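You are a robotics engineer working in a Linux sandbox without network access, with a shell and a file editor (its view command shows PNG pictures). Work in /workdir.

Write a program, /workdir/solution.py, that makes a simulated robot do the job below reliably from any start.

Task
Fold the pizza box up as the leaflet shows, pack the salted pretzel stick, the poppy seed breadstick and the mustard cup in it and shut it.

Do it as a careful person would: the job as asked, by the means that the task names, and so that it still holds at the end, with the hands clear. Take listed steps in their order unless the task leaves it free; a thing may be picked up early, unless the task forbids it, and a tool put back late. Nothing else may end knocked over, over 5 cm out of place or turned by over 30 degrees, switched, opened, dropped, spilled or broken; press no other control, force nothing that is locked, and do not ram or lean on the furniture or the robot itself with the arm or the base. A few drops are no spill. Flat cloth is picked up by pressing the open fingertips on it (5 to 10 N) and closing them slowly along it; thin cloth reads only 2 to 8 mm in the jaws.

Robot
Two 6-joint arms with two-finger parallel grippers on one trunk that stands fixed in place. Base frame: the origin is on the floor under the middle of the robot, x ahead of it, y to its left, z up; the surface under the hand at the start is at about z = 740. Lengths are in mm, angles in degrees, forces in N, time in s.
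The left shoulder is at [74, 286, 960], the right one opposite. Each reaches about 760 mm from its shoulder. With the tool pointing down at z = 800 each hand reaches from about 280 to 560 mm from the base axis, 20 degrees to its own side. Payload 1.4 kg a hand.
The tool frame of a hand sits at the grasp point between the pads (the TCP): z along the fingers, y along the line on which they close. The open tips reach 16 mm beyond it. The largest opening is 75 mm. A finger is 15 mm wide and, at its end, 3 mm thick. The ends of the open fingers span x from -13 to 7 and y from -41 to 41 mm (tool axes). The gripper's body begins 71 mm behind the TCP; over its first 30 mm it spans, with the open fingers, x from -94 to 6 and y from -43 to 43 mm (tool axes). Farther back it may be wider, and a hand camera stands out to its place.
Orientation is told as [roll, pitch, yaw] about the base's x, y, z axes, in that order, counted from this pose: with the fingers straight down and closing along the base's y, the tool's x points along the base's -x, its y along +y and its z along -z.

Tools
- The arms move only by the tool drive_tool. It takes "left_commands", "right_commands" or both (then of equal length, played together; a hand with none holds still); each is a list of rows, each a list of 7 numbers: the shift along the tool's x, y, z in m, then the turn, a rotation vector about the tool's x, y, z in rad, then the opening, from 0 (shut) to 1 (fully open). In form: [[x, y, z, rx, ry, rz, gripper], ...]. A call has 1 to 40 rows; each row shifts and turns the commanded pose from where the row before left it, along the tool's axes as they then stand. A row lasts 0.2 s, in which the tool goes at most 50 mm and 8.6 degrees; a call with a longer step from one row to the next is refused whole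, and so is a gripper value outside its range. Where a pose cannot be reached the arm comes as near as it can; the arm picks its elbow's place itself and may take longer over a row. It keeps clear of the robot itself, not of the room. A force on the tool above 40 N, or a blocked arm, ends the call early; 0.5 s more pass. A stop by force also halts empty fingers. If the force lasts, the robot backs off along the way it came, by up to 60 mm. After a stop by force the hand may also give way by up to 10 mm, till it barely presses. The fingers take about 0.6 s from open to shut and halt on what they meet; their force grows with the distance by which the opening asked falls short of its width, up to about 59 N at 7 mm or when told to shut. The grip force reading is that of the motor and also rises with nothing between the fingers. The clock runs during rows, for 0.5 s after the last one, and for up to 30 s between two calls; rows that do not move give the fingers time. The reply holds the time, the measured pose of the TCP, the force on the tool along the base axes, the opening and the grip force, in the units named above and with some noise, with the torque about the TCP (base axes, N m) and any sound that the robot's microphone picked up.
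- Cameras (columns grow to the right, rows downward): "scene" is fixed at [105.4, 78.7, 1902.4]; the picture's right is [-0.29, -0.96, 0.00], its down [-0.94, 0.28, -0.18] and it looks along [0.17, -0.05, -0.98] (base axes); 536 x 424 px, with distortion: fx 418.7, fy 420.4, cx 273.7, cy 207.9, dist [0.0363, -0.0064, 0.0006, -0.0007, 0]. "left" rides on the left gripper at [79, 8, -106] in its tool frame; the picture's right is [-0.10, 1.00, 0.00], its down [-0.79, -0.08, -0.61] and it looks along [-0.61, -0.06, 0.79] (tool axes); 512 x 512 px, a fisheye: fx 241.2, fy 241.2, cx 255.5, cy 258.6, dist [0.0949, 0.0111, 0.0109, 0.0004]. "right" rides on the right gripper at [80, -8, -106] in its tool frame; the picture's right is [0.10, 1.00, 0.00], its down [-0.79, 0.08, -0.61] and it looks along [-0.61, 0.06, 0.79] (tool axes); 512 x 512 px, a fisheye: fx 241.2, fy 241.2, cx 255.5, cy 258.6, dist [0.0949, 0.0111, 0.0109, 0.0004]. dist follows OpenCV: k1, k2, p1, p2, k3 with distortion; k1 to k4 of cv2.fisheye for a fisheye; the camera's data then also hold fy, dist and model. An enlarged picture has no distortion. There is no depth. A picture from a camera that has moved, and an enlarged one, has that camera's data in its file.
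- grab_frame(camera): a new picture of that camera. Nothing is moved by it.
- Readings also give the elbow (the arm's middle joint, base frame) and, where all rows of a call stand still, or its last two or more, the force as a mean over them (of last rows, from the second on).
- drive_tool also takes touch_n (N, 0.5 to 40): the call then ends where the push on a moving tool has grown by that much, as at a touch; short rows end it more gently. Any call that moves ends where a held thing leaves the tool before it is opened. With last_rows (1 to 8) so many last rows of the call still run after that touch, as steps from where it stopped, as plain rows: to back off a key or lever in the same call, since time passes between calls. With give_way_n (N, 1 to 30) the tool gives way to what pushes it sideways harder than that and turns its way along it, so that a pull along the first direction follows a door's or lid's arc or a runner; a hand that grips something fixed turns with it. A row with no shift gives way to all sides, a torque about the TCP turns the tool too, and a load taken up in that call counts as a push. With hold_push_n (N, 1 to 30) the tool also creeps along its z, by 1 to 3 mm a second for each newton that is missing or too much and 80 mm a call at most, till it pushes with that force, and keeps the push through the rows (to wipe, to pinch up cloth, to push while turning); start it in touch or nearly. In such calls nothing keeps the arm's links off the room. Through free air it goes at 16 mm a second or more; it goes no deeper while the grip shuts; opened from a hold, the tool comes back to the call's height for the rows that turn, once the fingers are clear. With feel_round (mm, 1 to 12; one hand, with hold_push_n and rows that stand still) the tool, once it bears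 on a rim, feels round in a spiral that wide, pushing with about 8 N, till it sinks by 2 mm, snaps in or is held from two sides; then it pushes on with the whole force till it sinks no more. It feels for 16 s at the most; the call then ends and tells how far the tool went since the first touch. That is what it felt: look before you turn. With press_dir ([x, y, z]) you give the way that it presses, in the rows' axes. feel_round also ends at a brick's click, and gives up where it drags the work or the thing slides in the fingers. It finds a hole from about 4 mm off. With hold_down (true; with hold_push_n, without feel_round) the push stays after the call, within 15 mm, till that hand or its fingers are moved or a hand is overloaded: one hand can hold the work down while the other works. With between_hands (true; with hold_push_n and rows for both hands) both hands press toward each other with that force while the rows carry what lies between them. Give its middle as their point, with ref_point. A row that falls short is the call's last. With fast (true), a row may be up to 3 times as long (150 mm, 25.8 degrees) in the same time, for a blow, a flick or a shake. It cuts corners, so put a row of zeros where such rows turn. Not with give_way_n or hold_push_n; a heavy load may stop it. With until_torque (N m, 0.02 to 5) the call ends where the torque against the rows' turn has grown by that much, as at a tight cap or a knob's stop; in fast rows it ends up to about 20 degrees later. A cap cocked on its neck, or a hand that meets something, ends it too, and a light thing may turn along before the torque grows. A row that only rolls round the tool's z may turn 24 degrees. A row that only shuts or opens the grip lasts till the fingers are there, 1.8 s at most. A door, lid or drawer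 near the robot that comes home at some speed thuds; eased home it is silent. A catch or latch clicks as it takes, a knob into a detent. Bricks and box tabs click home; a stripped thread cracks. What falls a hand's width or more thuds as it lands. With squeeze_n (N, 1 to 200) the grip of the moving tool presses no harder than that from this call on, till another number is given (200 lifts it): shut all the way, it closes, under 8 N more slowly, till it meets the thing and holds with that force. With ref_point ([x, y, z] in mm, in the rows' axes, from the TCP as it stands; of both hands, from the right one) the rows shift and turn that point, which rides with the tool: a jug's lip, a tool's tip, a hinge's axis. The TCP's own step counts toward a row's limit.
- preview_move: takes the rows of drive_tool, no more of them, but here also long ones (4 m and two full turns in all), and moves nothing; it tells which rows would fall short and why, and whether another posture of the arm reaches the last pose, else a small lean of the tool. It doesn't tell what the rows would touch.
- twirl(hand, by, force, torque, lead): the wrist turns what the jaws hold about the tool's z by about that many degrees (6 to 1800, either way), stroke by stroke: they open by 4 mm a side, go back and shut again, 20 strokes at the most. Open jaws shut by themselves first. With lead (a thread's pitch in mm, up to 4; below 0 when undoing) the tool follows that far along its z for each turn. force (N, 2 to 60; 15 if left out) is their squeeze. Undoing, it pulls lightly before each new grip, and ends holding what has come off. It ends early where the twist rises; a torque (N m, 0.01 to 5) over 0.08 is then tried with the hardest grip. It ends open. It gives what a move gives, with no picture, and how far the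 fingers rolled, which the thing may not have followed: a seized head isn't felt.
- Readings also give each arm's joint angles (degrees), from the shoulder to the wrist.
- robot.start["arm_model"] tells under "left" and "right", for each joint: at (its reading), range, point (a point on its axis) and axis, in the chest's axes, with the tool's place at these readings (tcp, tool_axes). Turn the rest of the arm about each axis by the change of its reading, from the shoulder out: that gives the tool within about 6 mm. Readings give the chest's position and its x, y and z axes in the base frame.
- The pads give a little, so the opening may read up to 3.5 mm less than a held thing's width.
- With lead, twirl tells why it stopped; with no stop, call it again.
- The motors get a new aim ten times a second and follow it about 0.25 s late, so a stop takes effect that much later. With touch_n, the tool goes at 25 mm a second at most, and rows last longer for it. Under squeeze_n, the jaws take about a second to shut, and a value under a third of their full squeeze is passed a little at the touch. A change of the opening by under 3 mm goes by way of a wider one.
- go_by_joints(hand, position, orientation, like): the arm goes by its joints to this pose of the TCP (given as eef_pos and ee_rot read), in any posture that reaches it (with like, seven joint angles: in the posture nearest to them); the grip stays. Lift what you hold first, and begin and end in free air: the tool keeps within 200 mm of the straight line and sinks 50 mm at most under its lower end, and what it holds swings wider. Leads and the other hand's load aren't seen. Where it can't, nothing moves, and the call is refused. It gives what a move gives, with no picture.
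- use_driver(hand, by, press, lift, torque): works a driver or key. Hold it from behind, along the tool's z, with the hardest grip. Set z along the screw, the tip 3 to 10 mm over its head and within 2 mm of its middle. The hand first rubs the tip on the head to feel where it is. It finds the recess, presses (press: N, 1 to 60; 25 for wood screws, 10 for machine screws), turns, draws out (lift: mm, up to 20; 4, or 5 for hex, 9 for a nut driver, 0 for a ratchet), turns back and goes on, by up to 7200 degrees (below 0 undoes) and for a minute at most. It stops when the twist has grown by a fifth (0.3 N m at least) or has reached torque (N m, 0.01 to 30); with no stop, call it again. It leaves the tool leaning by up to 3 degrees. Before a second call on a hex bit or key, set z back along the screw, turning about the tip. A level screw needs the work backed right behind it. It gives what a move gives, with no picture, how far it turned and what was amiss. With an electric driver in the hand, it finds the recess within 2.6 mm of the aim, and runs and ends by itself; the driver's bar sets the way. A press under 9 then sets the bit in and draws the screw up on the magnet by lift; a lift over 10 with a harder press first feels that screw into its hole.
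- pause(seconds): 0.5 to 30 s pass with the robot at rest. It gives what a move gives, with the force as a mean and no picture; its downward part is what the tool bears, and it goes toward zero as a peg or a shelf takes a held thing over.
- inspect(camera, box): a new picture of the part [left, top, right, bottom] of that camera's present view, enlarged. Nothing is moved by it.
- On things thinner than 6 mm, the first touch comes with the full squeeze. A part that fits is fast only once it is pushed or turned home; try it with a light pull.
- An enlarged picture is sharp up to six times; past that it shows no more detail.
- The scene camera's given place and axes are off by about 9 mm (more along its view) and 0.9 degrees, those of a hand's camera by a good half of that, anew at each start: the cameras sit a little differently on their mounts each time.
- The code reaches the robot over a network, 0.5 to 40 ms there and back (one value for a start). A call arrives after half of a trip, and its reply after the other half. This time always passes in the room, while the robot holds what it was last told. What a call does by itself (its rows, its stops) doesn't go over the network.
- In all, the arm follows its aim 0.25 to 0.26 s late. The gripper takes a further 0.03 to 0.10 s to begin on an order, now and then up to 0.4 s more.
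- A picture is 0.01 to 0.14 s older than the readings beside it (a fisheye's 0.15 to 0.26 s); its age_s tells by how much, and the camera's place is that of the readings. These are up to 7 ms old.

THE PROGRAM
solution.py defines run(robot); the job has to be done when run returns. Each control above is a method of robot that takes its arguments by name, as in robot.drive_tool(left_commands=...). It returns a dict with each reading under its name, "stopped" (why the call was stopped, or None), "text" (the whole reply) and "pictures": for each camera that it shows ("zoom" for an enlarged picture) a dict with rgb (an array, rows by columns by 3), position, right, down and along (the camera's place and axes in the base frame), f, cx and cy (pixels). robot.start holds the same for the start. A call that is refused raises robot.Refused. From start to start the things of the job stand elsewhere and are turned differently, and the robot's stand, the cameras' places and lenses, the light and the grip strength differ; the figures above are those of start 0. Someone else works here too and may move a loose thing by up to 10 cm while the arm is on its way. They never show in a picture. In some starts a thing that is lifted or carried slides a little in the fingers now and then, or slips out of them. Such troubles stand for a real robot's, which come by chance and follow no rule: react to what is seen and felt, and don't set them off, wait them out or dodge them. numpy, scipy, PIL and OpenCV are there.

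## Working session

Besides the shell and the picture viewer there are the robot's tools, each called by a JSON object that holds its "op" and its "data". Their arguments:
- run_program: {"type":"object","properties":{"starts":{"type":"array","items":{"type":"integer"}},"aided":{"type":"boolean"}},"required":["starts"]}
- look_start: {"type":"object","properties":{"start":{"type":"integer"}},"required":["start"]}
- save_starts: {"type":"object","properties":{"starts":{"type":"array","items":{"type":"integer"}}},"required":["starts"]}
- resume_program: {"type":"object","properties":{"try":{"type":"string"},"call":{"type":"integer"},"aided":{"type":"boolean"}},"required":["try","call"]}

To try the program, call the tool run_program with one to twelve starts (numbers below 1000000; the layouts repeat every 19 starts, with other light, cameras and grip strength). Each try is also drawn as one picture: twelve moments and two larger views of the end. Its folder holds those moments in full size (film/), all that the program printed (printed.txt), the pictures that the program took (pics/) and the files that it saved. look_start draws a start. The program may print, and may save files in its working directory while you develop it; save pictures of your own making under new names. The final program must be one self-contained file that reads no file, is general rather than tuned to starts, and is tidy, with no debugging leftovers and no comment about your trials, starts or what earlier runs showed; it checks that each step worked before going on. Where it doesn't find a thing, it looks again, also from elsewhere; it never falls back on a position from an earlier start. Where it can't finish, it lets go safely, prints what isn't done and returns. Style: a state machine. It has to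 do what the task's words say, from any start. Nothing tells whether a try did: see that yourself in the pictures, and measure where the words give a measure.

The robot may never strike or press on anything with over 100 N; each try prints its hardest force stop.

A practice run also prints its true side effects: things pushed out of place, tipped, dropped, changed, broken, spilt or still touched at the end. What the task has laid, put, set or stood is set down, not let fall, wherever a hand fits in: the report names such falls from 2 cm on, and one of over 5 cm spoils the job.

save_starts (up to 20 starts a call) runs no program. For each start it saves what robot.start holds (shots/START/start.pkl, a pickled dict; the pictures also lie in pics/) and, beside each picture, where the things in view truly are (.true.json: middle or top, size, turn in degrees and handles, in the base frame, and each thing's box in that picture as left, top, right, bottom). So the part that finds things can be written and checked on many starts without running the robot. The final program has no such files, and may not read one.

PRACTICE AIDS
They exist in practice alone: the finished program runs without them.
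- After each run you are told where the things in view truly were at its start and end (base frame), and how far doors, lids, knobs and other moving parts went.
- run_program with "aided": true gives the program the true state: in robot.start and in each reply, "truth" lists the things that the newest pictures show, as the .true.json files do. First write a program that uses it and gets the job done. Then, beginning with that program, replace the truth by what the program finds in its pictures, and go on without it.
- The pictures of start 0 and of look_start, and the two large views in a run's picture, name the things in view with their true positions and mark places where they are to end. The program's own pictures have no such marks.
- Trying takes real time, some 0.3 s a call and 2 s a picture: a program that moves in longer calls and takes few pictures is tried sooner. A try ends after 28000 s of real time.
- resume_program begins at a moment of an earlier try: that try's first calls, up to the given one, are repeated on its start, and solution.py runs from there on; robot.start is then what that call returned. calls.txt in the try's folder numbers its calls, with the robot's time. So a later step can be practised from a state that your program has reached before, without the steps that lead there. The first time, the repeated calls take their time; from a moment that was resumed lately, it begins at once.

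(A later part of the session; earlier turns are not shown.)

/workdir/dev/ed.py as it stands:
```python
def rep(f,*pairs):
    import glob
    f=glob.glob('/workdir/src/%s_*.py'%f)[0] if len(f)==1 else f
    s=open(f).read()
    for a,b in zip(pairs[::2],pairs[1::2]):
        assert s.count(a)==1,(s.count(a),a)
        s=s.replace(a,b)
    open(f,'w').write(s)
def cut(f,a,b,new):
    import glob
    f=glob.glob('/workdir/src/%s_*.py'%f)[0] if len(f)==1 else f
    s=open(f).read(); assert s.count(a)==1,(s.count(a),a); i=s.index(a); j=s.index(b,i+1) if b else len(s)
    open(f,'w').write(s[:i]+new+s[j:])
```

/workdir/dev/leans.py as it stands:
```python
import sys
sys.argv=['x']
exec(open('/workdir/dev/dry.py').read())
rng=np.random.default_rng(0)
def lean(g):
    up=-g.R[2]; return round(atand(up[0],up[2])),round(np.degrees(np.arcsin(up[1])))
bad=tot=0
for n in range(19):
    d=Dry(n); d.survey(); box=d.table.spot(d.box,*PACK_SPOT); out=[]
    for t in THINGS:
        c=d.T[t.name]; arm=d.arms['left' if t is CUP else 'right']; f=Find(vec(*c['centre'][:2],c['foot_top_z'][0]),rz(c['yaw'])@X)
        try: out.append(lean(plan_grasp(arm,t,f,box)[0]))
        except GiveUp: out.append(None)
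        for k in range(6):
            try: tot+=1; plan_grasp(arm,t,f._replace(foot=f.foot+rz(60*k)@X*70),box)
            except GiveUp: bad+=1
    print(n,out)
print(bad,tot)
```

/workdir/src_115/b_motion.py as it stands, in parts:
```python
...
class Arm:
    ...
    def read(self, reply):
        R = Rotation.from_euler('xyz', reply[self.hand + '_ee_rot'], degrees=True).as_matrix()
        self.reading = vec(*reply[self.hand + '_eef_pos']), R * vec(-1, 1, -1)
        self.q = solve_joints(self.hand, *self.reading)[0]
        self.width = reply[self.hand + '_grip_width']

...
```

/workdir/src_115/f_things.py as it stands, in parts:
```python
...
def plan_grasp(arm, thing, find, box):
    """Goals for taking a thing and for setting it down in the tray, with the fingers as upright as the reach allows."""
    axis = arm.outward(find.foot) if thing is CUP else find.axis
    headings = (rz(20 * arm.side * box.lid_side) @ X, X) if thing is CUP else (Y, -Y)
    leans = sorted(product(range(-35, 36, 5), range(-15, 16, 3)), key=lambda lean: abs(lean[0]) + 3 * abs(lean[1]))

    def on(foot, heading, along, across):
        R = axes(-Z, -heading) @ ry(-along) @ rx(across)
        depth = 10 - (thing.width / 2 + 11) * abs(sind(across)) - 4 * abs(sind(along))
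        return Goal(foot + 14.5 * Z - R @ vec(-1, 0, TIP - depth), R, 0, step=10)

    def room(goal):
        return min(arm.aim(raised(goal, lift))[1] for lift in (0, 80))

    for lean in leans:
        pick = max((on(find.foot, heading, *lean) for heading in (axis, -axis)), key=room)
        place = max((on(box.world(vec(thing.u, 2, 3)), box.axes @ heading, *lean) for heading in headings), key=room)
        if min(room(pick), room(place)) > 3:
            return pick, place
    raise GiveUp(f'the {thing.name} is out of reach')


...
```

```bash
cd /workdir && cat src/g_hands.py
```

```text
# ---------------------------------------------------------------- handwork

# Poses from which a hand sights the blank: the fingertips' x, their way toward the hand's own side and their
# height, the lean of the fingers in these first two directions, and the camera's bearing.
SURVEY = [(390, 60, 160, 0, -.2, 0), (290, 60, 260, .3, -.4, 0), (300, 40, 100, .1, -.3, -40),
          (340, 30, 110, -.15, -1, 0), (440, 60, 110, .35, -.3, 10), (380, 100, 110, .05, .55, 0),
          (390, 110, 130, .1, .25, 60), (450, 130, 100, 0, -.35, 90), (290, 110, 100, -.1, -.1, 90),
          (350, 170, 240, .2, -.4, 130)]
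# The way of the finger that rolls the inner wall down: its v and z, the opening, the tilt, and its force in v and z.
ROLL = [(-65, 79, 53, 43, 3, 0), (-60, 69, 51, 31, 2.5, -1.5), (-58, 58, 49, 18, 1.5, -4), (-58, 50, 48, 9, 0, -8),
        (-61, 42, 46, 6, -2, -10), (-66, 33, 40, 4, -3, -9), (-73, 25, 32, 2, -2, -6), (-80, 19, 24, 0, -1, -4),
        (-80, 12, 24, 0, 0, -4), (-80, 7, 24, 0, 0, -4)]
# The lid's angle before the flap is tucked in, and the angles of both in the stages of tucking.
AJAR = 66
TUCK = [(68,), (69, 80), (69, 92)], [(70, 100), (70, 106)], [(74, 106), (78, 106)], [(80, 106), (82, 104)]
# Places (x, and the way toward its own side) from which a hand looks for the things to pack.
LOOKOUTS = [(370, 430), (470, 480), (260, 340), (480, 320), (300, 570)]
# Poses of the box (x, y, yaw; lid on the left) at which the hands reach their work best.
FAR_SIDE_SPOT, WORK_SPOT, WING_SPOT, PACK_SPOT = (352, -50, -3), (385, -58, 0), (380, -70, 35), (380, -55, -4)
FIRST_SPOTS = (330, -110, -5), (425, -20, 8)
SPARE_SPOTS = [(x, y, yaw) for x in (380, 340, 420) for yaw in (-4, 14) for y in (-55, -120, 10, -180)]


def between(first, last, step):
    """Evenly spaced values after the first and up to the last."""
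    return np.linspace(first, last, int(abs(last - first) / step) + 2)[1:]


def on_front_wall(box, opening=0, lift=0, press=0, **how):
    """Goal for a grip on the middle of the finished front wall."""
    return box.goal(vec(5, -98, 22 + lift), .4 * X - Z, -X, opening, force=-Z * press, **how)


class Hands(Body):
    """The single looks, holds and folds that the job is made of."""

    def __init__(self, robot):
        super().__init__(robot)
        self.box = self.table = None
        self.front = self.rear = None   # the arms at the front wall's end and at the lid's end
        self.unsure = {}                # the angles to try at the next look, for the creases last worked on
        self.holding = {}               # what each arm has in its fingers: 'box' or a Load
        self.pressing = []              # the arms that hold the box down
        self.pack_spot = PACK_SPOT

    # Looking

    def picture(self, camera, cast=(0, 0)):
        return View(self.ask('grab_frame', camera=camera)['pictures'][camera], cast)

    def view(self, arm):
        """A new picture from a hand, with the camera at its calibrated place."""
        view, pose = self.picture(arm.hand, arm.cast), arm.pose()
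        view.p, view.R = arm.camera(arm.cal, *pose)
        view.hide_hand(*pose, arm.width)
        return view

    def go(self, goals):
        """Takes arms through free air to these goals and lets them come to rest."""
        self.move({arm: [arm.within_reach(goal)._replace(step=FREE)] * 3 for arm, goal in goals.items()})

    def free_arms(self):
        return [arm for arm in self.arms.values() if arm not in self.holding]

    def park(self, *arms):
        self.go({arm: Goal(vec(230, arm.side * 480, 1030), axes(-Z, rz(arm.side * 30) @ -X), OPEN) for arm in arms})

    def sight_from(self, arm, poses):
        """Joint readings and sighting at each of these poses that shows the blank well."""
        frame = Box(0, np.clip(self.box.world(40 * Y)[1], -60, 60), 90 - 90 * arm.side)
        shots, casts = [], []
        for *point, ahead, aside, bearing in poses:
            self.go({arm: frame.goal(point, vec(ahead, aside, -1), rz(-bearing) @ -X, 0)})
            view = self.view(arm)
            shots.append((arm.q, sight_blank(view, self.box, 90, 12)))
            casts.append(arm.cast + colour_cast(view, self.box))
            arm.cast = np.median(casts, axis=0)
        return [(q, sighting) for q, sighting in shots if sighting.agreement > .65]

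    def sight_fingertips(self, arm):
        for v in sorted((0, 60, 240), key=lambda v: abs(self.box.world(v * Y)[1] - 100 * arm.side)):
            self.go({arm: self.box.goal(vec(-50, v, 55), -Z, -X, OPEN)})
            view = View(self.ask('inspect', camera=arm.hand, box=FINGERTIP_FRAME)['pictures']['zoom'])
            pixels = find_fingertips(view)
            if len(pixels) == 2:
                return view, pixels, arm.width
        raise Upset(f'the {arm.hand} fingertips are not in sight')

    def look(self, *arms):
        """Brings the box's pose and the creases last worked on up to date."""
        box = track(self.box, [self.view(arm) for arm in arms], self.unsure)
        if not box:
            raise Lost('the box is not in sight')
        self.box, self.unsure = box, {}

    def look_over_box(self):
        box = self.box
        u = np.clip(box.pose[0], 330, 420) - box.pose[0]
        goals = {self.front: box.goal(vec(u, -140, 160), vec(0, .25, -1), -X, 0),
                 self.rear: box.goal(vec(u, 140, 160), vec(0, -.25, -1), -X, 0)}
        if box.angles['back wall'] > 12:
            goals[self.rear] = box.goal(vec(u + 40, 230, 300), vec(.1, -.3, -1), -X, 0)
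        goals = {arm: goal for arm, goal in goals.items() if arm not in self.holding}
        self.go(goals)
        if not self.holding and any(arm.adrift for arm in goals):
            self.resync()
        self.look(*goals)

    def expect(self, name, angle, lowest, highest):
        """Notes the angle at which a crease should come to rest, and the range in which to look for it."""
        self.box = self.box.folded({name: angle})
        self.unsure[name] = np.arange(lowest, highest + 1, 6.0)

    # Holding

    def hold(self, arm, point, fingers, force, bias=ZERO, slack=10):
        """Presses the shut fingertips on a point of the box."""
        def above(lift, **how):
            return self.box.goal(point + lift * Z, fingers, -X, 0, **how)

        fingers = arm.within_reach(above(75)).R[:, 2] @ self.box.axes
        self.move({arm: [above(75, step=FREE), above(7, step=20), above(0, step=2), above(0, force=-Z * force),
                         above(0, force=bias - Z * force)]})
        if abs(arm.lag()[2]) > slack:
            raise Upset(f'the {arm.hand} hand did not land where it should')
        self.pressing.append(arm)

    def release(self, arm, way=75 * Z):
        """Eases a hand's push off and draws it back."""
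        self.pressing = [other for other in self.pressing if other is not arm]
        eased = arm.goal._replace(p=arm.pose()[0], force=ZERO, step=20)
        self.move({arm: [eased, arm.within_reach(eased._replace(p=eased.p + way))]})

    def grip(self, arm, goal, thickness=3):
        """Goes to a goal with open fingers and shuts them on card."""
        closing = [goal._replace(opening=thickness + (goal.opening - thickness) * share) for share in (.55, .22, .06)]
        self.move({arm: [goal._replace(step=16), *closing] + [goal._replace(opening=0)] * 2}, squeeze_n=200)
        if not thickness * .3 < arm.width < thickness + 6:
            raise Upset(f'the {arm.hand} hand missed the card')

    def persist(self, goals, **options):
        """Moves the front hand on even where springy card leaves its fingers, while the rear hand holds the box."""
        ways, pressing = {self.front: goals}, self.rear.goal
        for _ in range(3):
            with suppress(Slip):
                return self.move(ways, **options)
            self.resync()
            ways[self.rear] = [pressing]
        return self.move(ways, **options)

    def drag(self, spot):
        """Slides the flat blank toward a spot under a fingertip of each hand; they go further since they slip."""
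        ways = {}
        for arm, v in (self.front, -60), (self.rear, 240):
            point = vec(np.clip(380 - self.box.world(v * Y)[0], -60, 60), v, 3)
            self.hold(arm, point, .1 * X - Z, 7)
            way = spot.world(point) - self.box.world(point)
            pulling = arm.goal._replace(force=way / (norm(way) + 10) * 3.5 - 7 * Z)
            ways[arm] = [pulling, pulling._replace(p=pulling.p + 1.15 * way, step=norm(way) / 12 + .1)]
        self.move(ways)
        self.box = spot
        for arm in ways:
            self.release(arm)

    def carry(self, side, spot):
        """Slides the box to a spot by one of its side walls."""
        def on_wall(box, opening, lift=0, **how):
            hinge, up, _ = box.folded({side: 85}).hinge(side, -45)
            return box.goal(hinge + up * 24 + lift * Z, Y * (.5 if side == 'far side' else .1) - up, -Y, opening, **how)

        self.park(self.rear)
        self.move({self.front: [on_wall(self.box, 45, 60, step=FREE)]})
        self.grip(self.front, on_wall(self.box, 45))
        self.box = spot
        self.move({self.front: [on_wall(spot, 0, step=12)]})
        self.move({self.front: [on_wall(spot, 45)] * 2 + [on_wall(spot, 45, 60)]})

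    def take_box(self):
        """Grips the finished front wall."""
        if self.front not in self.holding:
            self.look_over_box()
            self.park(self.rear)
            self.move({self.front: [on_front_wall(self.box, 50, 80, step=FREE)]})
            self.grip(self.front, on_front_wall(self.box, 50), 10)
            self.holding[self.front] = 'box'

    def swing_box(self, spot, tip):
        """Takes the held box to a spot, tipped on the way so that its lid passes over everything."""
        way = [on_front_wall(box.tipped(tip), lift=3) for box in (self.box, spot)]
        if self.box.near(spot, 8):
            way = []
        self.move({self.front: way + [on_front_wall(spot), on_front_wall(spot, press=5)]})
        self.box = spot

    def leave_box(self):
        self.holding.clear()
        self.move({self.front: [self.front.goal._replace(force=ZERO, opening=40)] * 2})
        self.release(self.front)

    # Side walls and ears

    def pinch_up(self, side):
        """Starts a flat side wall: one finger pins the base while the other lifts the wall's edge."""
        box, arm = self.box, self.front
        hinge, out, _ = box.folded({side: 0}).hinge(side, -55)
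        edge, push = hinge + out * WALL - 1.5 * Z, -17 * Z - 5.5 * out

        def fingers(tilt):
            return out * sind(tilt) - Z * cosd(tilt)

        def at_edge(gap, lift, **how):
            return box.goal(edge + out * gap + lift * Z, fingers(-4), -Y, OPEN, out, **how)

        def pinning(span, tilt, width, lift=0, **how):
            return box.goal(edge - out * span + (3 + lift) * Z, fingers(tilt), -Y, width, -out, **how)

        self.expect(side, 10, 0, 30)
        self.move({arm: [at_edge(6, 60, step=FREE), at_edge(6, 8, step=20), at_edge(6, 0, step=2.7, force=-1.5 * Z),
                         *[at_edge(0, 0, step=3, force=-2 * Z - 4 * out)] * 2, pinning(76, -3.5, OPEN, force=push)]})
        self.move({arm: [pinning(76, -3.5, 73, force=push, opening=0)] * 4}, squeeze_n=14)
        span, way = arm.width + 2, []
        for angle in np.linspace(4, 30, 8):
            x, z = arm.width + WALL * (cosd(angle) - 1), WALL * sind(angle) - 3
            way.append(pinning(span, atand(z, x), np.hypot(x, z), force=push + out * angle / 12, opening=0))
        if arm.width > 45:
            self.move({arm: way})
            self.wait(2)
        self.move({arm: [pinning(span, 20, OPEN), pinning(span, 20, OPEN, 10), pinning(span, 0, OPEN, 60)]})

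    def sweep_over(self, side, lean):
        """Hooks one finger under a started side wall and folds it far over, so that it stays upright."""
        box, arm, start = self.box, self.front, self.box.angles[side]
        hinge, out, _ = box.folded({side: 0}).hinge(side, -45)

        def behind(angle, radius=WALL, gap=0, lift=0, along=0, across=0, **how):
            _, up, inward = box.folded({side: angle}).hinge(side)
            tilt = np.interp(angle, (50, 100), (-12, 0))
            depth = np.interp(angle, (35, 60, 85, 105), (min(20, WALL * sind(start) - 1), 18, 18, 0))
            return box.goal(hinge + up * radius - inward * 1.5 + out * gap + lift * Z,
                            out * sind(tilt) - Z * cosd(tilt) + Y * lean, -Y, 50, out, depth,
                            inward * across - up * along, **how)

        self.expect(side, 80, 0, 96)
        self.move({arm: [behind(start, gap=6, lift=45, step=FREE), behind(start, gap=6, lift=6, step=12),
                         behind(start, gap=6, step=3), behind(start, along=4.5, step=3)]})
        self.move({arm: [behind(a, along=np.interp(a, (25, 70), (4.5, 0)),
                                across=min(.27 * (a - start), np.interp(a, (50, 75), (5.5, 5))))
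                         for a in between(start, 82, 7)]})
        self.move({arm: [behind(a, np.interp(a, (85, 105), (WALL, 40.5)), across=np.interp(a, (90, 135), (5, 7.5)))
                         for a in np.linspace(92, 135, 7)]})
        self.wait(7)
        self.move({arm: [behind(a, 41.5) for a in (130, 115, 100, 85, 70)] + [behind(70, lift=40)]})

    def crease_ear(self, arm, ear):
        """Pushes an ear far over; the push grows where the finger lags."""
        box, start = self.box, max(0, self.box.angles[ear])
        side, end = (1 if 'far' in ear else -1), (1 if 'back' in ear else -1)
        furthest, extra = 145 + 10 * end, 0.0

        def behind(angle, gap=7, lift=0, push=0, **how):
            hinge, along, inward = box.folded({ear: angle}).hinge(ear, side * 128)
            camera = -X - Y * end * (side < 0) * np.interp(angle, (20, 100), (1.2, 0))
            point, fingers = hinge + along * 41 - inward * gap + lift * Z, vec(.15 * (side > 0), -end * .2, -1)
            return arm.within_reach(box.goal(point, fingers, camera, 0, force=inward * push, **how))

        self.expect(ear, 90, 0, 120)
        self.move({arm: [behind(start, 24, 45, step=FREE), behind(start, 24, step=15), behind(start)]})
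        for stage in np.array_split(between(start, furthest, 14), 3):
            for _ in range(4):
                self.move({arm: [behind(a, push=min(1.1, (a - start) / 10) + extra) for a in stage]})
                stage = stage[-1:]
                if box.axes @ box.folded({ear: stage[0]}).hinge(ear)[2] @ arm.lag() < 8:
                    break
                extra += .8
        self.wait(4.5 + 1.5 * end)
        self.move({arm: [behind(a) for a in between(furthest, 85, 20)] + [behind(70, lift=45)]})

    # Front wall

    def crease_front_wall(self):
        """Starts the front crease by tipping the tray up while the front wall is held down."""
        box, arm = self.box, self.rear
        hinge, up, _ = box.folded({'near side': 88}).hinge('near side', 55)
< truncated lines 284-338 >
...oal(hinge + up * 41 - inward * 1.5 + rx(53) @ Z * back + lift * Z, rx(53) @ -Z, -X, OPEN, -Y,
                            force=inward * push, **how)

        self.expect('front wall', 89, 35, 95)
        self.expect('wall top', 90, 54, 90)
        self.expect('inner wall', 89, 5, 113)
        self.move({arm: [outside(start, back=100, lift=50, step=FREE), outside(start - 9, back=80),
                         outside(start - 9, step=12),
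                         *(outside(angle, (angle - start) * .06) for angle in np.linspace(start, 80, 7))]})
        rolling = [box.goal(vec(0, v, z), rx(tilt) @ -Z, -X, opening, Y, force=vec(0, *force), step=9)
                   for v, z, opening, tilt, *force in ROLL]
        for goal in outside(88, 3.2), *rolling:
            for _ in range(3):
                self.persist([goal._replace(force=goal.force + box.axes[:, 1] * trim)])
                _, lag, ahead = arm.lag() @ box.axes
                if ahead > 5:
                    break
                trim = np.clip(trim + .12 * lag, -2, 2)
                if abs(lag) < 2:
                    break

    def seat_tabs(self):
        """With the fingers astride the double wall: squeezes it, strokes the tabs into the slots, presses them home."""
        box, arm, stroke = self.box, self.front, vec(0, -5.5, -4)

        def astride(z, opening, **how):
            return box.goal(vec(0, -98, z), -Z, -X, opening, **how)

        self.persist([box.goal(vec(0, -103, 11), -Z, -X, width, -Y, opening=0) for width in (16, 10, 10, 10, 10)],
                     squeeze_n=200)
        self.wait(2)
        self.persist([astride(11, 25)] * 2 + [astride(11, opening) for opening in (25, 12, 0, 0, 0)])
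        self.persist([astride(11, 0, force=stroke)])
        self.persist([box.goal(vec(0, -93, 9), -Z, -X, width, Y, force=stroke, opening=30)
                      for width in (8, 8, 14, 22, 30, 30, 30, 30, 30)])
        self.persist([astride(8, 30), astride(8, 55), astride(8, OPEN), astride(80, OPEN)])
        self.hold(arm, vec(0, -98.5, 55), -Z, 20)
        self.wait(5)
        self.release(arm, 50 * Z)

    # Back wall and lid

    def crease_back_wall(self):
        """Takes the flap of the tipped box and raises the lid while the tray is laid flat."""
        box, front, rear, start = self.box, self.front, self.rear, self.box.angles['back wall']

        def on_flap(tip, angle, opening=0, back=0, push=0, **how):
            state = box.tipped(tip).folded({'back wall': angle})
            hinge, out, inward = state.hinge('lid', -30)
            return state.goal(hinge + out * (168 + back), -out, -X, opening, force=inward * push, **how)

        def together(first, last, push):
            stages = np.linspace(first, last, 9)[1:]
            self.move({front: [on_front_wall(box.tipped(tip), press=5) for tip, _ in stages],
                       rear: [on_flap(*stage, push=push) for stage in stages]})

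        self.move({rear: [on_flap(box.tip, start, OPEN, 95, step=FREE)]})
        self.grip(rear, on_flap(box.tip, start, OPEN))
        self.expect('back wall', 40, 0, 60)
        together((box.tip, start), (0, 65), 1)
        self.move({rear: [on_flap(0, angle, push=1) for angle in (72, 79, 86, 91)]})
        self.wait(6)
        together((0, 91), (24, 42), 0)
        self.box = self.box.tipped(24)
        self.move({rear: [on_flap(24, 42, OPEN)] * 2 + [on_flap(24, 42, OPEN, 95)]})

    def on_wing(self, wing, angle, opening=0, back=0, **how):
        hinge, out, _ = self.box.folded({wing: angle}).hinge(wing, 308)
        up = self.box.hinge('lid')[1]
        return self.box.goal(hinge + out * 33 + up * back, -up, -out, opening, **how)

    def look_along_lid(self):
        hinge, up, inward = self.box.hinge('flap')
        self.go({self.rear: self.box.goal(hinge + up * 70 + X * 50, -up - .15 * inward, inward - X, OPEN)})
        self.look(self.rear)

    def crease_wing(self, wing):
        arm, start = self.rear, self.box.angles[wing]
        self.move({arm: [self.on_wing(wing, start, 60, 100, step=FREE)]})
        self.grip(arm, self.on_wing(wing, start, 60))
        self.expect(wing, 88, 0, 108)
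        self.move({arm: [self.on_wing(wing, angle) for angle in between(start, 154, 7)]})
        self.wait(7)
        if arm.width > 1 and norm(arm.lag()) < 12:
            del self.unsure[wing]
        self.move({arm: [self.on_wing(wing, angle) for angle in (135, 120, 105, 90)]
                   + [self.on_wing(wing, 90, 25)] * 2 + [self.on_wing(wing, 90, 25, 100)]})

    def crease_flap(self):
        box, arm, start = self.box, self.rear, self.box.angles['flap']

        def on_flap(angle, opening=0, back=0, push=0, **how):
            share = min(1, (158 - angle) / box.lid_angle())
            state = box.folded({'flap': angle, **{name: box.angles[name] * share for name in ('back wall', 'lid')}})
            hinge, out, _ = state.hinge('flap')
            return state.goal(hinge + out * (16 + back), .6 * X - out, -X, opening,
                              force=-state.hinge('lid')[2] * push, **how)

        self.move({arm: [on_flap(start, OPEN, 70, step=FREE)]})
        self.grip(arm, on_flap(start, OPEN))
        self.expect('flap', 70, 0, 96)
        self.move({arm: [on_flap(angle, push=.9) for angle in between(start, 120, 7)]})
        self.wait(7)
        self.move({arm: [on_flap(angle) for angle in (105, 90, 72)] + [on_flap(72, 25)] * 2 + [on_flap(72, 25, 60)]})

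    # Packing

    def spot_thing(self, arm, thing):
        return find_thing(self.view(arm), thing, self.box)

    def need_room(self, pick):
        """Breaks off if the box is in the way of a pick and would be less so at another spot."""
        if in_the_way(self.box, pick):
            best = min(SPARE_SPOTS, key=lambda wish: in_the_way(self.table.spot(self.box, *wish), pick))
            if best != self.pack_spot:
                self.pack_spot = best
                raise Upset('the box is in the way')

    def close_in(self, arm, find, thing):
        """Nears a thing until two looks agree on its place; None if it is not there."""
        for lifts in (150, 90), (60,), (90,), (60,), (90,), (60,):
            pick = plan_grasp(arm, thing, find, self.box)[0]
            self.need_room(pick)
            for lift in lifts:
                self.go({arm: raised(pick, lift, opening=OPEN)})
            before, find = find, self.spot_thing(arm, thing)
            if not find or lift < 90 and norm(find.foot - before.foot) < 10:
                return find
        return None

    def seek(self, thing):
        """Looks for a thing from above: on its own side of the table, in the tray, and on the other side."""
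        own, other = (self.arms[hand] for hand in HANDS[::thing.side])
        places = [(arm, vec(x, arm.side * y, 1000)) for arm in (own, other) for x, y in LOOKOUTS]
        places.insert(3, (own, self.box.world(vec(0, -20, 190))))
        for arm, place in places:
            self.go({arm: Goal(place, axes(-Z, -X), OPEN)})
            find = self.spot_thing(arm, thing)
            find = find and self.close_in(arm, find, thing)
            if find:
                return arm, find
        self.need_room(self.box.goal(vec(0, 290, 0), -Z, -X, OPEN))
        raise Upset(f'the {thing.name} is not in sight')

    def pick_up(self, arm, find, thing):
        """Grips a thing gently and lifts it if the opening suits its width."""
        pick, place = plan_grasp(arm, thing, find, self.box)
        opening = thing.width + (10 if in_tray(self.box, find.foot) else 22)
        self.move({arm: [raised(pick, 45, opening=opening), pick._replace(opening=opening)]})
        self.move({arm: [pick] * 3}, squeeze_n=thing.squeeze)
        if thing.width - 14 < arm.width < thing.width + 5:
            self.holding[arm] = Load(thing, pick, place, self.box)
            self.move({arm: [raised(pick, 30, step=8), raised(pick, 70, step=20)]})
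        else:
            self.open_and_rise(arm, pick, opening)

    def open_and_rise(self, arm, goal, opening):
        self.holding.pop(arm, None)
        self.move({arm: [goal._replace(opening=opening)] * 3})
        self.move({arm: [raised(goal, 80, opening=opening, step=15), raised(goal, 90, opening=OPEN)]}, squeeze_n=200)

    def ferry(self, arm, goal):
        """Takes the held thing to a goal, above the walls and, where it is in the way, the lid."""
        start, way = arm.goal, []
        height = max(start.p[2], goal.p[2])
        if max(self.box.local(start.p)[1], self.box.local(goal.p)[1]) > 150:
            height = self.box.world(self.box.place(RIM, RIM_PANEL))[:, 2].max() + 50
        first, last = (arm.within_reach(raised(end, height - end.p[2], step=25)) for end in (start, goal))
        for q in np.linspace(arm.aim(first)[0], arm.aim(last)[0], 6)[1:]:
            p, R = true_pose(arm.hand, arm.cal, q)
            dip = self.holding[arm].thing.length / 2 * norm(cross(R @ goal.R[2], Z))
            way.append(arm.within_reach(Goal(vec(*p[:2], height + dip), R, 0, step=FREE)))
        self.move({arm: [first, *way, goal._replace(step=25)]})

    def put_back(self, arm):
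        """Sets the held thing down where it was taken."""
        thing, pick, *_ = self.holding[arm]
        self.ferry(arm, raised(pick, 70))
        self.move({arm: [pick._replace(step=6)]})
        self.open_and_rise(arm, pick, thing.width + 10)

    def put_down(self, arm):
        """Sets the held thing down at its place in the tray; tells whether it lies there."""
        thing, _, place, planned = self.holding[arm]

        def over_place(lift, **how):
            p, R = self.box.world(planned.local(place.p)), self.box.axes @ planned.axes.T @ place.R
            return Goal(p + lift * Z, R, 0, **how)

        self.ferry(arm, raised(place, 80))
        self.wait(.5)
        self.look(arm)
        if min(arm.aim(over_place(lift))[1] for lift in (0, 80)) < -1:
            self.put_back(arm)
            return False
        self.move({arm: [over_place(80), over_place(20, step=15), over_place(0, step=5)]})
        held = arm.width > thing.width / 2
        self.open_and_rise(arm, over_place(0), thing.width + 10)
        find = self.spot_thing(arm, thing)
        return held and (not find or well_placed(thing, find, self.box))

    # Shutting

    def lower_lid(self):
        """Brings the lid over till its wings are inside the side walls; returns the angle of its crease."""
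        box = self.box
        creased = box.angles['lid'] > 30
        self.hold(self.front, vec(0, -97, 56), rx(42) @ -Z, 15, 3 * Y, slack=5)
        self.expect('back wall', 47, 10, 88)
        self.expect('lid', 38, 2, 92)
        if creased:
            self.raise_back_wall(box)
        else:
            self.crease_lid(box)
        self.release(self.front, -60 * self.front.goal.R[:, 2])
        return min(box.angles['lid'], AJAR) if creased else AJAR

    def crease_lid(self, box):
        """Pushes the lid from behind; the rear hand stays on it."""
        arm, start = self.rear, box.lid_angle()

        def behind(angle, gap=0, back=0, **how):
            wall = np.interp(angle, (start, 90 + 1.8 * max(box.angles['lid'], 0)), (box.angles['back wall'], 90))
            hinge, out, inward = box.folded({'back wall': wall, 'lid': angle - wall}).hinge('lid')
            radius = np.interp(angle, (70, 110, 155), (165, 140, 115))
            push = min((angle - start) * .02, 1) + np.interp(angle, (92, 112, 140, 155), (0, .8, 1.1, .9))
            fingers = rx(np.interp(angle, (30, 90, 150), (18, 40, 50))) @ -Y + .4 * X
            return arm.within_reach(box.goal(hinge + out * (radius + back) - inward * (4 + gap), fingers, -X, 0,
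                                             force=push * (inward - .4 * out), **how))

        self.move({arm: [box.goal(vec(0, 330, 260), rx(50) @ -Y + .5 * X, -X, 0, step=FREE),
                         behind(start, 25, 70, step=FREE), behind(start, 25, step=20), behind(start)]})
        for stage in np.array_split(between(start, 155, 6), (180 - start) // 25):
            self.move({arm: [behind(angle) for angle in stage]})
            if norm(arm.lag()) > 25:
                raise Upset('the lid does not follow')

    def raise_back_wall(self, box):
        """Pushes the back wall upright under a lid that is already creased; the rear hand stays on the wall's top."""
        arm, start = self.rear, box.angles['back wall']

        def behind(angle, gap=0, lift=0, press=0, **how):
            hinge, out, inward = box.folded({'back wall': angle}).hinge('lid')
            return box.goal(hinge + out * 9 - inward * (4 + gap) + lift * Z, vec(.1, -.8, -1), -X, 0,
                            force=inward * min((angle - start) * .1, 3) - Z * press, **how)

        self.move({arm: [behind(start, 90, 110, step=FREE), behind(start, 20, step=20), behind(start, step=5)]})
        self.move({arm: [*map(behind, between(start, 90, 5)), behind(90, press=3)]})
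        if norm(arm.lag()) > 10:
            raise Upset('the back wall does not follow')
        self.pressing.append(arm)

    def tuck_flap(self, first):
        """Forks the edge of the lid at this angle, bends the flap inside the front wall and presses the lid shut."""
        box, front, rear = self.box, self.front, self.rear
        folded = box.angles['flap']

        def astride(lid, flap=folded, back=0, slack=0, ahead=0, **how):
            state = box.folded({'back wall': 90, 'lid': lid, 'flap': flap})
            (_, out, down), (hinge, along, inward) = state.hinge('lid'), state.hinge('flap')
            upper = hinge - out * 26 - down * 1.5
            lower = hinge + along * np.interp(flap, (90, 106), (31, 27)) - inward * 1.5
            fingers, force = rx(-90) @ unit(upper - lower), down * .5 - out * (flap - folded) * .105
            return box.goal((upper + lower) / 2 - fingers * back - Y * ahead, fingers, -X, norm(upper - lower) + slack,
                            force=force * (back == 0), **how)

        approach = (astride(first, back=60, slack=15, ahead=60), astride(first, back=50, slack=15),
                    astride(first, back=8, slack=10, step=12), astride(AJAR, back=4, slack=6, step=8))
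        self.move({front: [*map(front.within_reach, approach), astride(AJAR, step=4)]})
        if rear not in self.pressing:
            self.release(rear, 25 * Z)
            self.hold(rear, vec(0, 97.5, 57), vec(.1, -.5, -1), 8)
        for name in 'flap', *WINGS:
            self.expect(name, 87, 15, 93)
        for stage in TUCK:
            self.persist([astride(*angles) for angles in stage])
        if front.lag()[2] < -11:
            raise Upset('the flap does not go in')
        self.persist([box.goal(vec(0, -100, 55), rx(tilt) @ -Z, -X, 32, -Y, force=-Z * press)
                      for tilt, press in ((40, 1), (20, 2), (0, 4), (0, 10))])
        self.box = box.folded({'back wall': 88, 'lid': 92, 'flap': 87})
        self.release(rear)
        self.wait(7)
        self.release(front)
```

```bash
cd /workdir && cat > e.py <<'EOF'
exec(open('dev/ed.py').read())
rep('f', "product(range(-35, 36, 5), range(-15, 16, 3))", "product(range(-10, 31, 5), range(-15, 16, 3))",
    "depth = 10 - (thing.width", "depth = 6.5 - (thing.width")
EOF
python3 dev/leans.py 2>&1 | tail -20 > /tmp/leans_before.txt; python3 e.py && python3 dev/leans.py 2>&1 | tail -20 > /tmp/leans_after.txt; paste /tmp/leans_before.txt /tmp/leans_after.txt; cat dev/dry.py | head -40
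```

```text
0 [(0, 0), (0, 0), (0, 0)]	0 [(0, 0), (0, 0), (0, 0)]
1 [(0, 0), (0, 0), (0, 0)]	1 [(0, 0), (0, 0), (0, 0)]
2 [(0, 0), (0, 0), (5, 0)]	2 [(0, 0), (0, 0), (5, 0)]
3 [(0, 0), (0, 0), (0, 0)]	3 [(0, 0), (0, 0), (0, 0)]
4 [(0, 0), (0, 0), (0, 0)]	4 [(0, 0), (0, 0), (0, 0)]
5 [(0, 0), (0, 0), (10, 0)]	5 [(0, 0), (0, 0), (10, 0)]
6 [(0, 0), (0, 0), (0, 0)]	6 [(0, 0), (0, 0), (0, 0)]
7 [(15, 0), (0, 0), (0, 0)]	7 [(15, 0), (5, 0), (0, 0)]
8 [(0, 0), (0, 0), (10, 0)]	8 [(0, 0), (0, 0), (10, 0)]
9 [(0, 0), (0, 0), (0, 0)]	9 [(0, 0), (0, 0), (0, 0)]
10 [(5, 0), (-10, 0), (0, 0)]	10 [(5, 0), (-10, 0), (0, 0)]
11 [(0, 0), (0, 0), (25, 0)]	11 [(0, 0), (0, 0), (25, 0)]
12 [(0, 0), (0, 0), (0, 0)]	12 [(0, 0), (0, 0), (0, 0)]
13 [(0, 0), (10, 0), (20, 0)]	13 [(0, 0), (10, 0), (20, 0)]
14 [(0, 0), (0, 0), (0, 0)]	14 [(0, 0), (0, 0), (0, 0)]
15 [(15, 0), (0, 0), (0, 0)]	15 [(15, 0), (5, 0), (0, 0)]
16 [(5, 0), (0, 0), (20, 0)]	16 [(5, 0), (0, 0), (20, 0)]
17 [(15, 0), (0, 0), (0, 0)]	17 [(15, 0), (5, 0), (0, 0)]
18 [(15, 0), (20, 0), (15, 0)]	18 [(15, 0), (20, 0), (15, 0)]
1 342	6 342
# kinematic dry run of the job on all layouts
exec(open('/workdir/dev/off.py').read())
import inspect
class Fake:
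    class Refused(Exception): pass
    def __init__(s,n): s.start=pickle.load(open(f'shots/{n}/start.pkl','rb'))
class Dry(Job):
    def __init__(s,n):
        super().__init__(Fake(n)); s.n=n; s.T={}
        for c in ('left','right','scene'): s.T.update(truth(f'shots/{n}/pics/000_{c}.true.json'))
        s.worst={}; s.rows=0; s.Q=[]
    def move(s,ways,**o):
        who=[f.function for f in inspect.stack(0)[1:4] if f.function not in('go','grip','<dictcomp>')][0]; n=0
        for arm,goals in ways.items():
            for g in goals:
                q,r=arm.aim(g); k=who+' '+arm.hand[0]; s.Q.append((who,arm.hand,g))
                if r<s.worst.get(k,(1,))[0]: s.worst[k]=(round(r),q.round().astype(int).tolist())
            try: n=max(n,len(arm.path(goals)))
            except Upset: s.worst['path '+who]=1; arm.goal=goals[-1]
            arm.q=arm.q_command=arm.q_wanted=arm.aim(arm.goal._replace(force=ZERO))[0]
            arm.width=arm.goal.opening or {'pinch_up':70,'take_box':8.6,'pick_up':40,'put_down':40}.get(who,2.1)
        s.rows+=n+2.5
    def wait(s,t): s.rows+=t*5; s.clicks+=2*(inspect.stack(0)[1].function=='seat_tabs')
    def look(s,*a): s.unsure={}
    def view(s,a): pass
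    def spot_thing(s,arm,t):
        if inspect.stack(0)[1].function=='put_down': return None
        c=s.T[t.name]; return Find(vec(*c['centre'][:2],c['foot_top_z'][0]),rz(c['yaw'])@X)
    def survey(s):
        t=s.T['pizza box']; s.box=Box(*t['centre'][:2],t['yaw']); l,r=s.arms.values(); s.front,s.rear=(r,l)[::s.box.lid_side]
        global sight_blank
        real=sight_blank; sight_blank=lambda *a:Sighting(0,0,1)
        for a in l,r: s.sight_from(a,SURVEY)
        sight_blank=real
        S=[sight_blank(View(p),s.box,90,12) for p in s.robot.start['pictures'].values()]
        s.table=Table(s.box,S)
        if not MAP: s.table.room[:]=99; s.table.edge=0
        return s.fold_sides
MAP=0; colour_cast=lambda *a:0
if 'dry' in sys.argv[0]:
```

```bash
cd /workdir && cat src/h_job.py
```

```text
# ---------------------------------------------------------------- the job

UPRIGHT, FLAP_FOLDED = 68, 58
LOCKED = dict.fromkeys([*SIDES, 'near front ear', 'far front ear', 'front wall', 'wall top', 'inner wall'], 89.5)


class Job(Hands):
    """The state machine: each state looks at the work, does what is still missing and names the next state."""

    def __init__(self, robot):
        super().__init__(robot)
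        self.tries = Counter()
        self.packed = []
        self.cramped = False   # the hands lacked room where the box now stands

    def attempt(self, what, limit=3):
        """Counts a try at a step and gives up after too many."""
        self.tries[what] += 1
        if self.tries[what] > limit:
            raise GiveUp(f'could not {what}')

    def bring_to(self, wish, slack=(12, 20, 6)):
        """Moves the box to a spot unless it is there; tells whether it had to."""
        spot = self.table.spot(self.box, *wish)
        cramped, self.cramped = self.cramped, False
        if self.box.near(spot, 3 if cramped else slack):
            return False
        self.attempt('move the box', 10)
        standing = [side for side in SIDES if self.box.angles[side] > UPRIGHT]
        if self.clicks >= 2:
            self.take_box()
            self.swing_box(spot, 0)
            self.leave_box()
        elif standing:
            self.carry(standing[-1 if self.box.pose[0] < 335 else 0], spot)
        else:
            self.drag(spot)
        return True

    def present_lid(self):
        """Holds the box tipped so that the rear hand can work on its lid, and looks how the lid stands."""
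        self.take_box()
        lid, spot = self.box.lid_angle(), self.table.spot(self.box.folded({'back wall': 60}), *WING_SPOT)
        self.swing_box(spot.folded(self.box.angles).tipped(np.clip(62 - lid, 0, 40)), np.clip(60 - lid, 0, 35))
        self.expect('back wall', self.box.angles['back wall'], -16 if lid < 15 else 2, 56)
        self.look_along_lid()

    def set_box_down(self):
        self.swing_box(self.table.spot(self.box, *PACK_SPOT), self.box.tip and 22)

    def survey(self):
        """finding the flat box"""
        self.attempt('measure the flat box', 4)
        left, right = self.arms.values()
        self.park(left, right)
        sighting = max((find_blank(self.picture(camera)) for camera in ('scene', *HANDS)), key=lambda s: s.agreement)
        self.box, shots, fingertips = sighting.box, {}, {}
        for arm in left, right:
            shots[arm] = self.sight_from(arm, SURVEY)
            fingertips[arm] = self.sight_fingertips(arm)
            self.park(arm)
        shots[left] += self.sight_from(left, SURVEY[:1])
        if min(map(len, shots.values())) < 6:
            return self.survey
        self.box, cals, misses = calibrate(self.box, shots, fingertips)
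        if max(np.percentile(misses, 80), misses[len(shots[left]) - 1]) > 7:
            return self.survey
        for arm, cal in cals:
            arm.recalibrate(cal)
        self.table = Table(self.box, [sighting for _, sighting in shots[left] + shots[right]])
        self.front, self.rear = (right, left)[::self.box.lid_side]
        return self.fold_sides

    def fold_sides(self):
        """folding the side walls"""
        self.look_over_box()
        flat = [side for side in SIDES if self.box.angles[side] < UPRIGHT]
        if not flat:
            return self.fold_ears
        side = flat[-1] if self.box.world(vec(-148, -50, 0))[0] < 228 else flat[0]
        far = side == 'far side'
        wish, slack = FAR_SIDE_SPOT if far else WORK_SPOT, (12, 20, 6)
        if len(flat) == 2:
            wish, slack = np.clip(self.box.unmirrored(*self.box.pose), *FIRST_SPOTS), (35, 75, 9)
        if self.bring_to(wish, slack):
            return self.fold_sides
        self.attempt(f'fold the {side}', 7)
        u = np.clip(45 + .75 * (self.table.edge - self.box.pose[0]), -30, 20) if far else 50
        self.hold(self.rear, vec(u, 55, 3), vec(.1, -.62, -1), 22, X * (3 if far else -3))
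        self.look(self.front)
        if self.box.angles[side] < 7:
            self.pinch_up(side)
        else:
            self.sweep_over(side, .4 if far else .2)
        self.release(self.rear)
        return self.fold_sides

    def fold_ears(self):
        """folding the four ears in"""
        self.look_over_box()
        if self.bring_to(WORK_SPOT):
            return self.fold_ears
        for end, sense, enough in ('back', 1, 88), ('front', -1, UPRIGHT):
            ears = [ear for ear in (f'far {end} ear', f'near {end} ear') if self.box.angles[ear] < enough]
            if ears:
                self.attempt(f'fold the {end} ears')
                worker, holder = (self.rear, self.front)[::sense]
                self.hold(holder, vec(0, -50 * sense, 3), vec(.1, .4 * sense, -1), 12)
                for ear in ears:
                    self.crease_ear(worker, ear)
                self.release(holder)
                return self.fold_ears
        return self.fold_front_wall

    def fold_front_wall(self):
        """folding the front wall over the ears"""
        if self.clicks >= 2:
            self.box, self.unsure = self.box.folded(LOCKED), {}
            return self.fold_back_wall
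        self.look_over_box()
        upright, curl = self.box.angles['front wall'], self.box.angles['wall top'] + self.box.angles['inner wall']
        if self.bring_to(WORK_SPOT):
            return self.fold_front_wall
        if upright < 11 and curl < 40:
            self.attempt('start the front wall')
            self.crease_front_wall()
            return self.fold_front_wall
        self.hold(self.rear, vec(-10, 75, 3), vec(.1, -.7, -1), 18 if curl < 40 else 14)
        self.look(self.front)
        if curl < 40:
            self.attempt('curl the front wall')
            self.curl_front_wall()
        elif upright < 80:
            self.attempt('roll the inner wall over', 4)
            self.roll_inner_wall()
            self.seat_tabs()
        else:
            self.attempt('seat the tabs')
            self.move({self.front: [on_front_wall(self.box, 50, 80, step=FREE),
                                    on_front_wall(self.box, 50, -10, step=12)]})
            self.seat_tabs()
        self.release(self.rear)
        return self.fold_front_wall

    def fold_back_wall(self):
        """folding the back wall"""
        self.present_lid()
        if self.box.angles['back wall'] > 25:
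            return self.fold_wings
        self.attempt('fold the back wall')
        self.crease_back_wall()
        return self.fold_back_wall

    def fold_wings(self):
        """folding the lid's wings"""
        self.present_lid()
        wings = [wing for wing in WINGS if self.box.angles[wing] < 80]
        if not wings:
            self.park(self.rear)
            return self.fold_flap
        self.attempt(f'fold the {wings[0]}')
        self.crease_wing(wings[0])
        return self.fold_wings

    def fold_flap(self):
        """folding the lid's flap"""
        self.take_box()
        self.set_box_down()
        self.expect('back wall', self.box.angles['back wall'], 20, 56)
        self.look_over_box()
        if self.box.angles['flap'] >= FLAP_FOLDED:
            self.leave_box()
            return self.pack
        self.attempt('fold the flap')
        self.crease_flap()
        return self.fold_flap

    def pack(self):
        """packing the box"""
        self.expect('back wall', self.box.angles['back wall'], 10, 46)
        if len(self.packed) == len(THINGS):
            return self.shut
        thing = THINGS[len(self.packed)]
        self.attempt(f'pack the {thing.name}', 7)
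        self.look_over_box()
        if not self.holding and self.bring_to(self.pack_spot, (25, 40, 10)):
            return self.pack
        self.park(*self.free_arms())
        if not self.holding:
            self.pick_up(*self.seek(thing), thing)
        if self.holding and self.put_down(*self.holding):
            self.packed.append(thing)
            self.pack_spot = PACK_SPOT
        return self.pack

    def shut(self):
        """shutting the lid"""
        self.look_over_box()
        flattest = min('flap', *WINGS, key=self.box.angles.get)
        if self.box.angles[flattest] < 38:
            if self.box.lid_angle() > 150:
                raise GiveUp(f'the {flattest} lies on top of a wall')
            return self.fold_wings
        if self.box.lid_angle() > 174:
            return self.let_go
        if self.bring_to(PACK_SPOT, (25, 40, 10)):
            return self.shut
        self.attempt('shut the lid', 4)
        self.tuck_flap(self.lower_lid())
        return self.shut

    def recover(self, upset):
        """Frees the hands that hold nothing, and finds a lost box from above."""
        self.resync()
        self.cramped = isinstance(upset, Cramped)
        for arm in self.arms.values():
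            if arm.width < 3:
                self.holding.pop(arm, None)
            opening = OPEN if self.pressing and arm.width > 1 else min(OPEN, arm.width + 20)
            arm.goal = arm.goal._replace(opening=0 if arm in self.holding else opening)
        if self.box and 'box' not in self.holding.values():
            self.box = self.box.tipped(0)
        holder = self.pressing[:1]
        for arm in holder:
            self.move({arm: [arm.goal._replace(opening=0, force=-10 * Z, at=TIP * Z)]})
        for arm in [arm for arm in self.free_arms() if arm not in holder] + holder:
            self.move({arm: [arm.goal] * 2})
            way = 30 * Z - 50 * arm.goal.R[:, 2] + 40 * arm.side * Y * self.cramped
            self.release(arm, way * (arm.goal.p[2] < 960))
        self.resync()
        if isinstance(upset, Lost):
            self.park(*self.free_arms())
            self.box = search(self.box, [self.picture('scene')], 270, 60, self.unsure)

    def let_go(self):
        """setting down what is held and taking the hands clear"""
        for arm in self.pressing[::-1]:
            self.release(arm)
        if self.holding.get(self.front) == 'box':
            self.park(self.rear)
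            self.set_box_down()
            self.leave_box()
        for arm in list(self.holding):
            self.put_back(arm)
        self.park(*self.arms.values())

    def report(self, state, reason):
        stages = [self.survey, self.fold_sides, self.fold_ears, self.fold_front_wall, self.fold_back_wall,
                  self.fold_wings, self.fold_flap, self.pack, self.shut]
        undone = stages[stages.index(state):] if state in stages else [state]
        print(f'Stopped: {reason}. Not done: {"; ".join(stage.__doc__ for stage in undone)}.')

    def work(self):
        state, upset = self.survey, None
        while state:
            try:
                if upset:
                    self.attempt(f'finish {state.__doc__}', 6)
                    self.recover(upset)
                state, upset = state(), None
            except (Upset, self.robot.Refused, ValueError, cv2.error) as error:
                upset = error
            except GiveUp as reason:
                self.report(state, reason)
                state = None if state == self.let_go else self.let_go


def run(robot):
    Job(robot).work()
```

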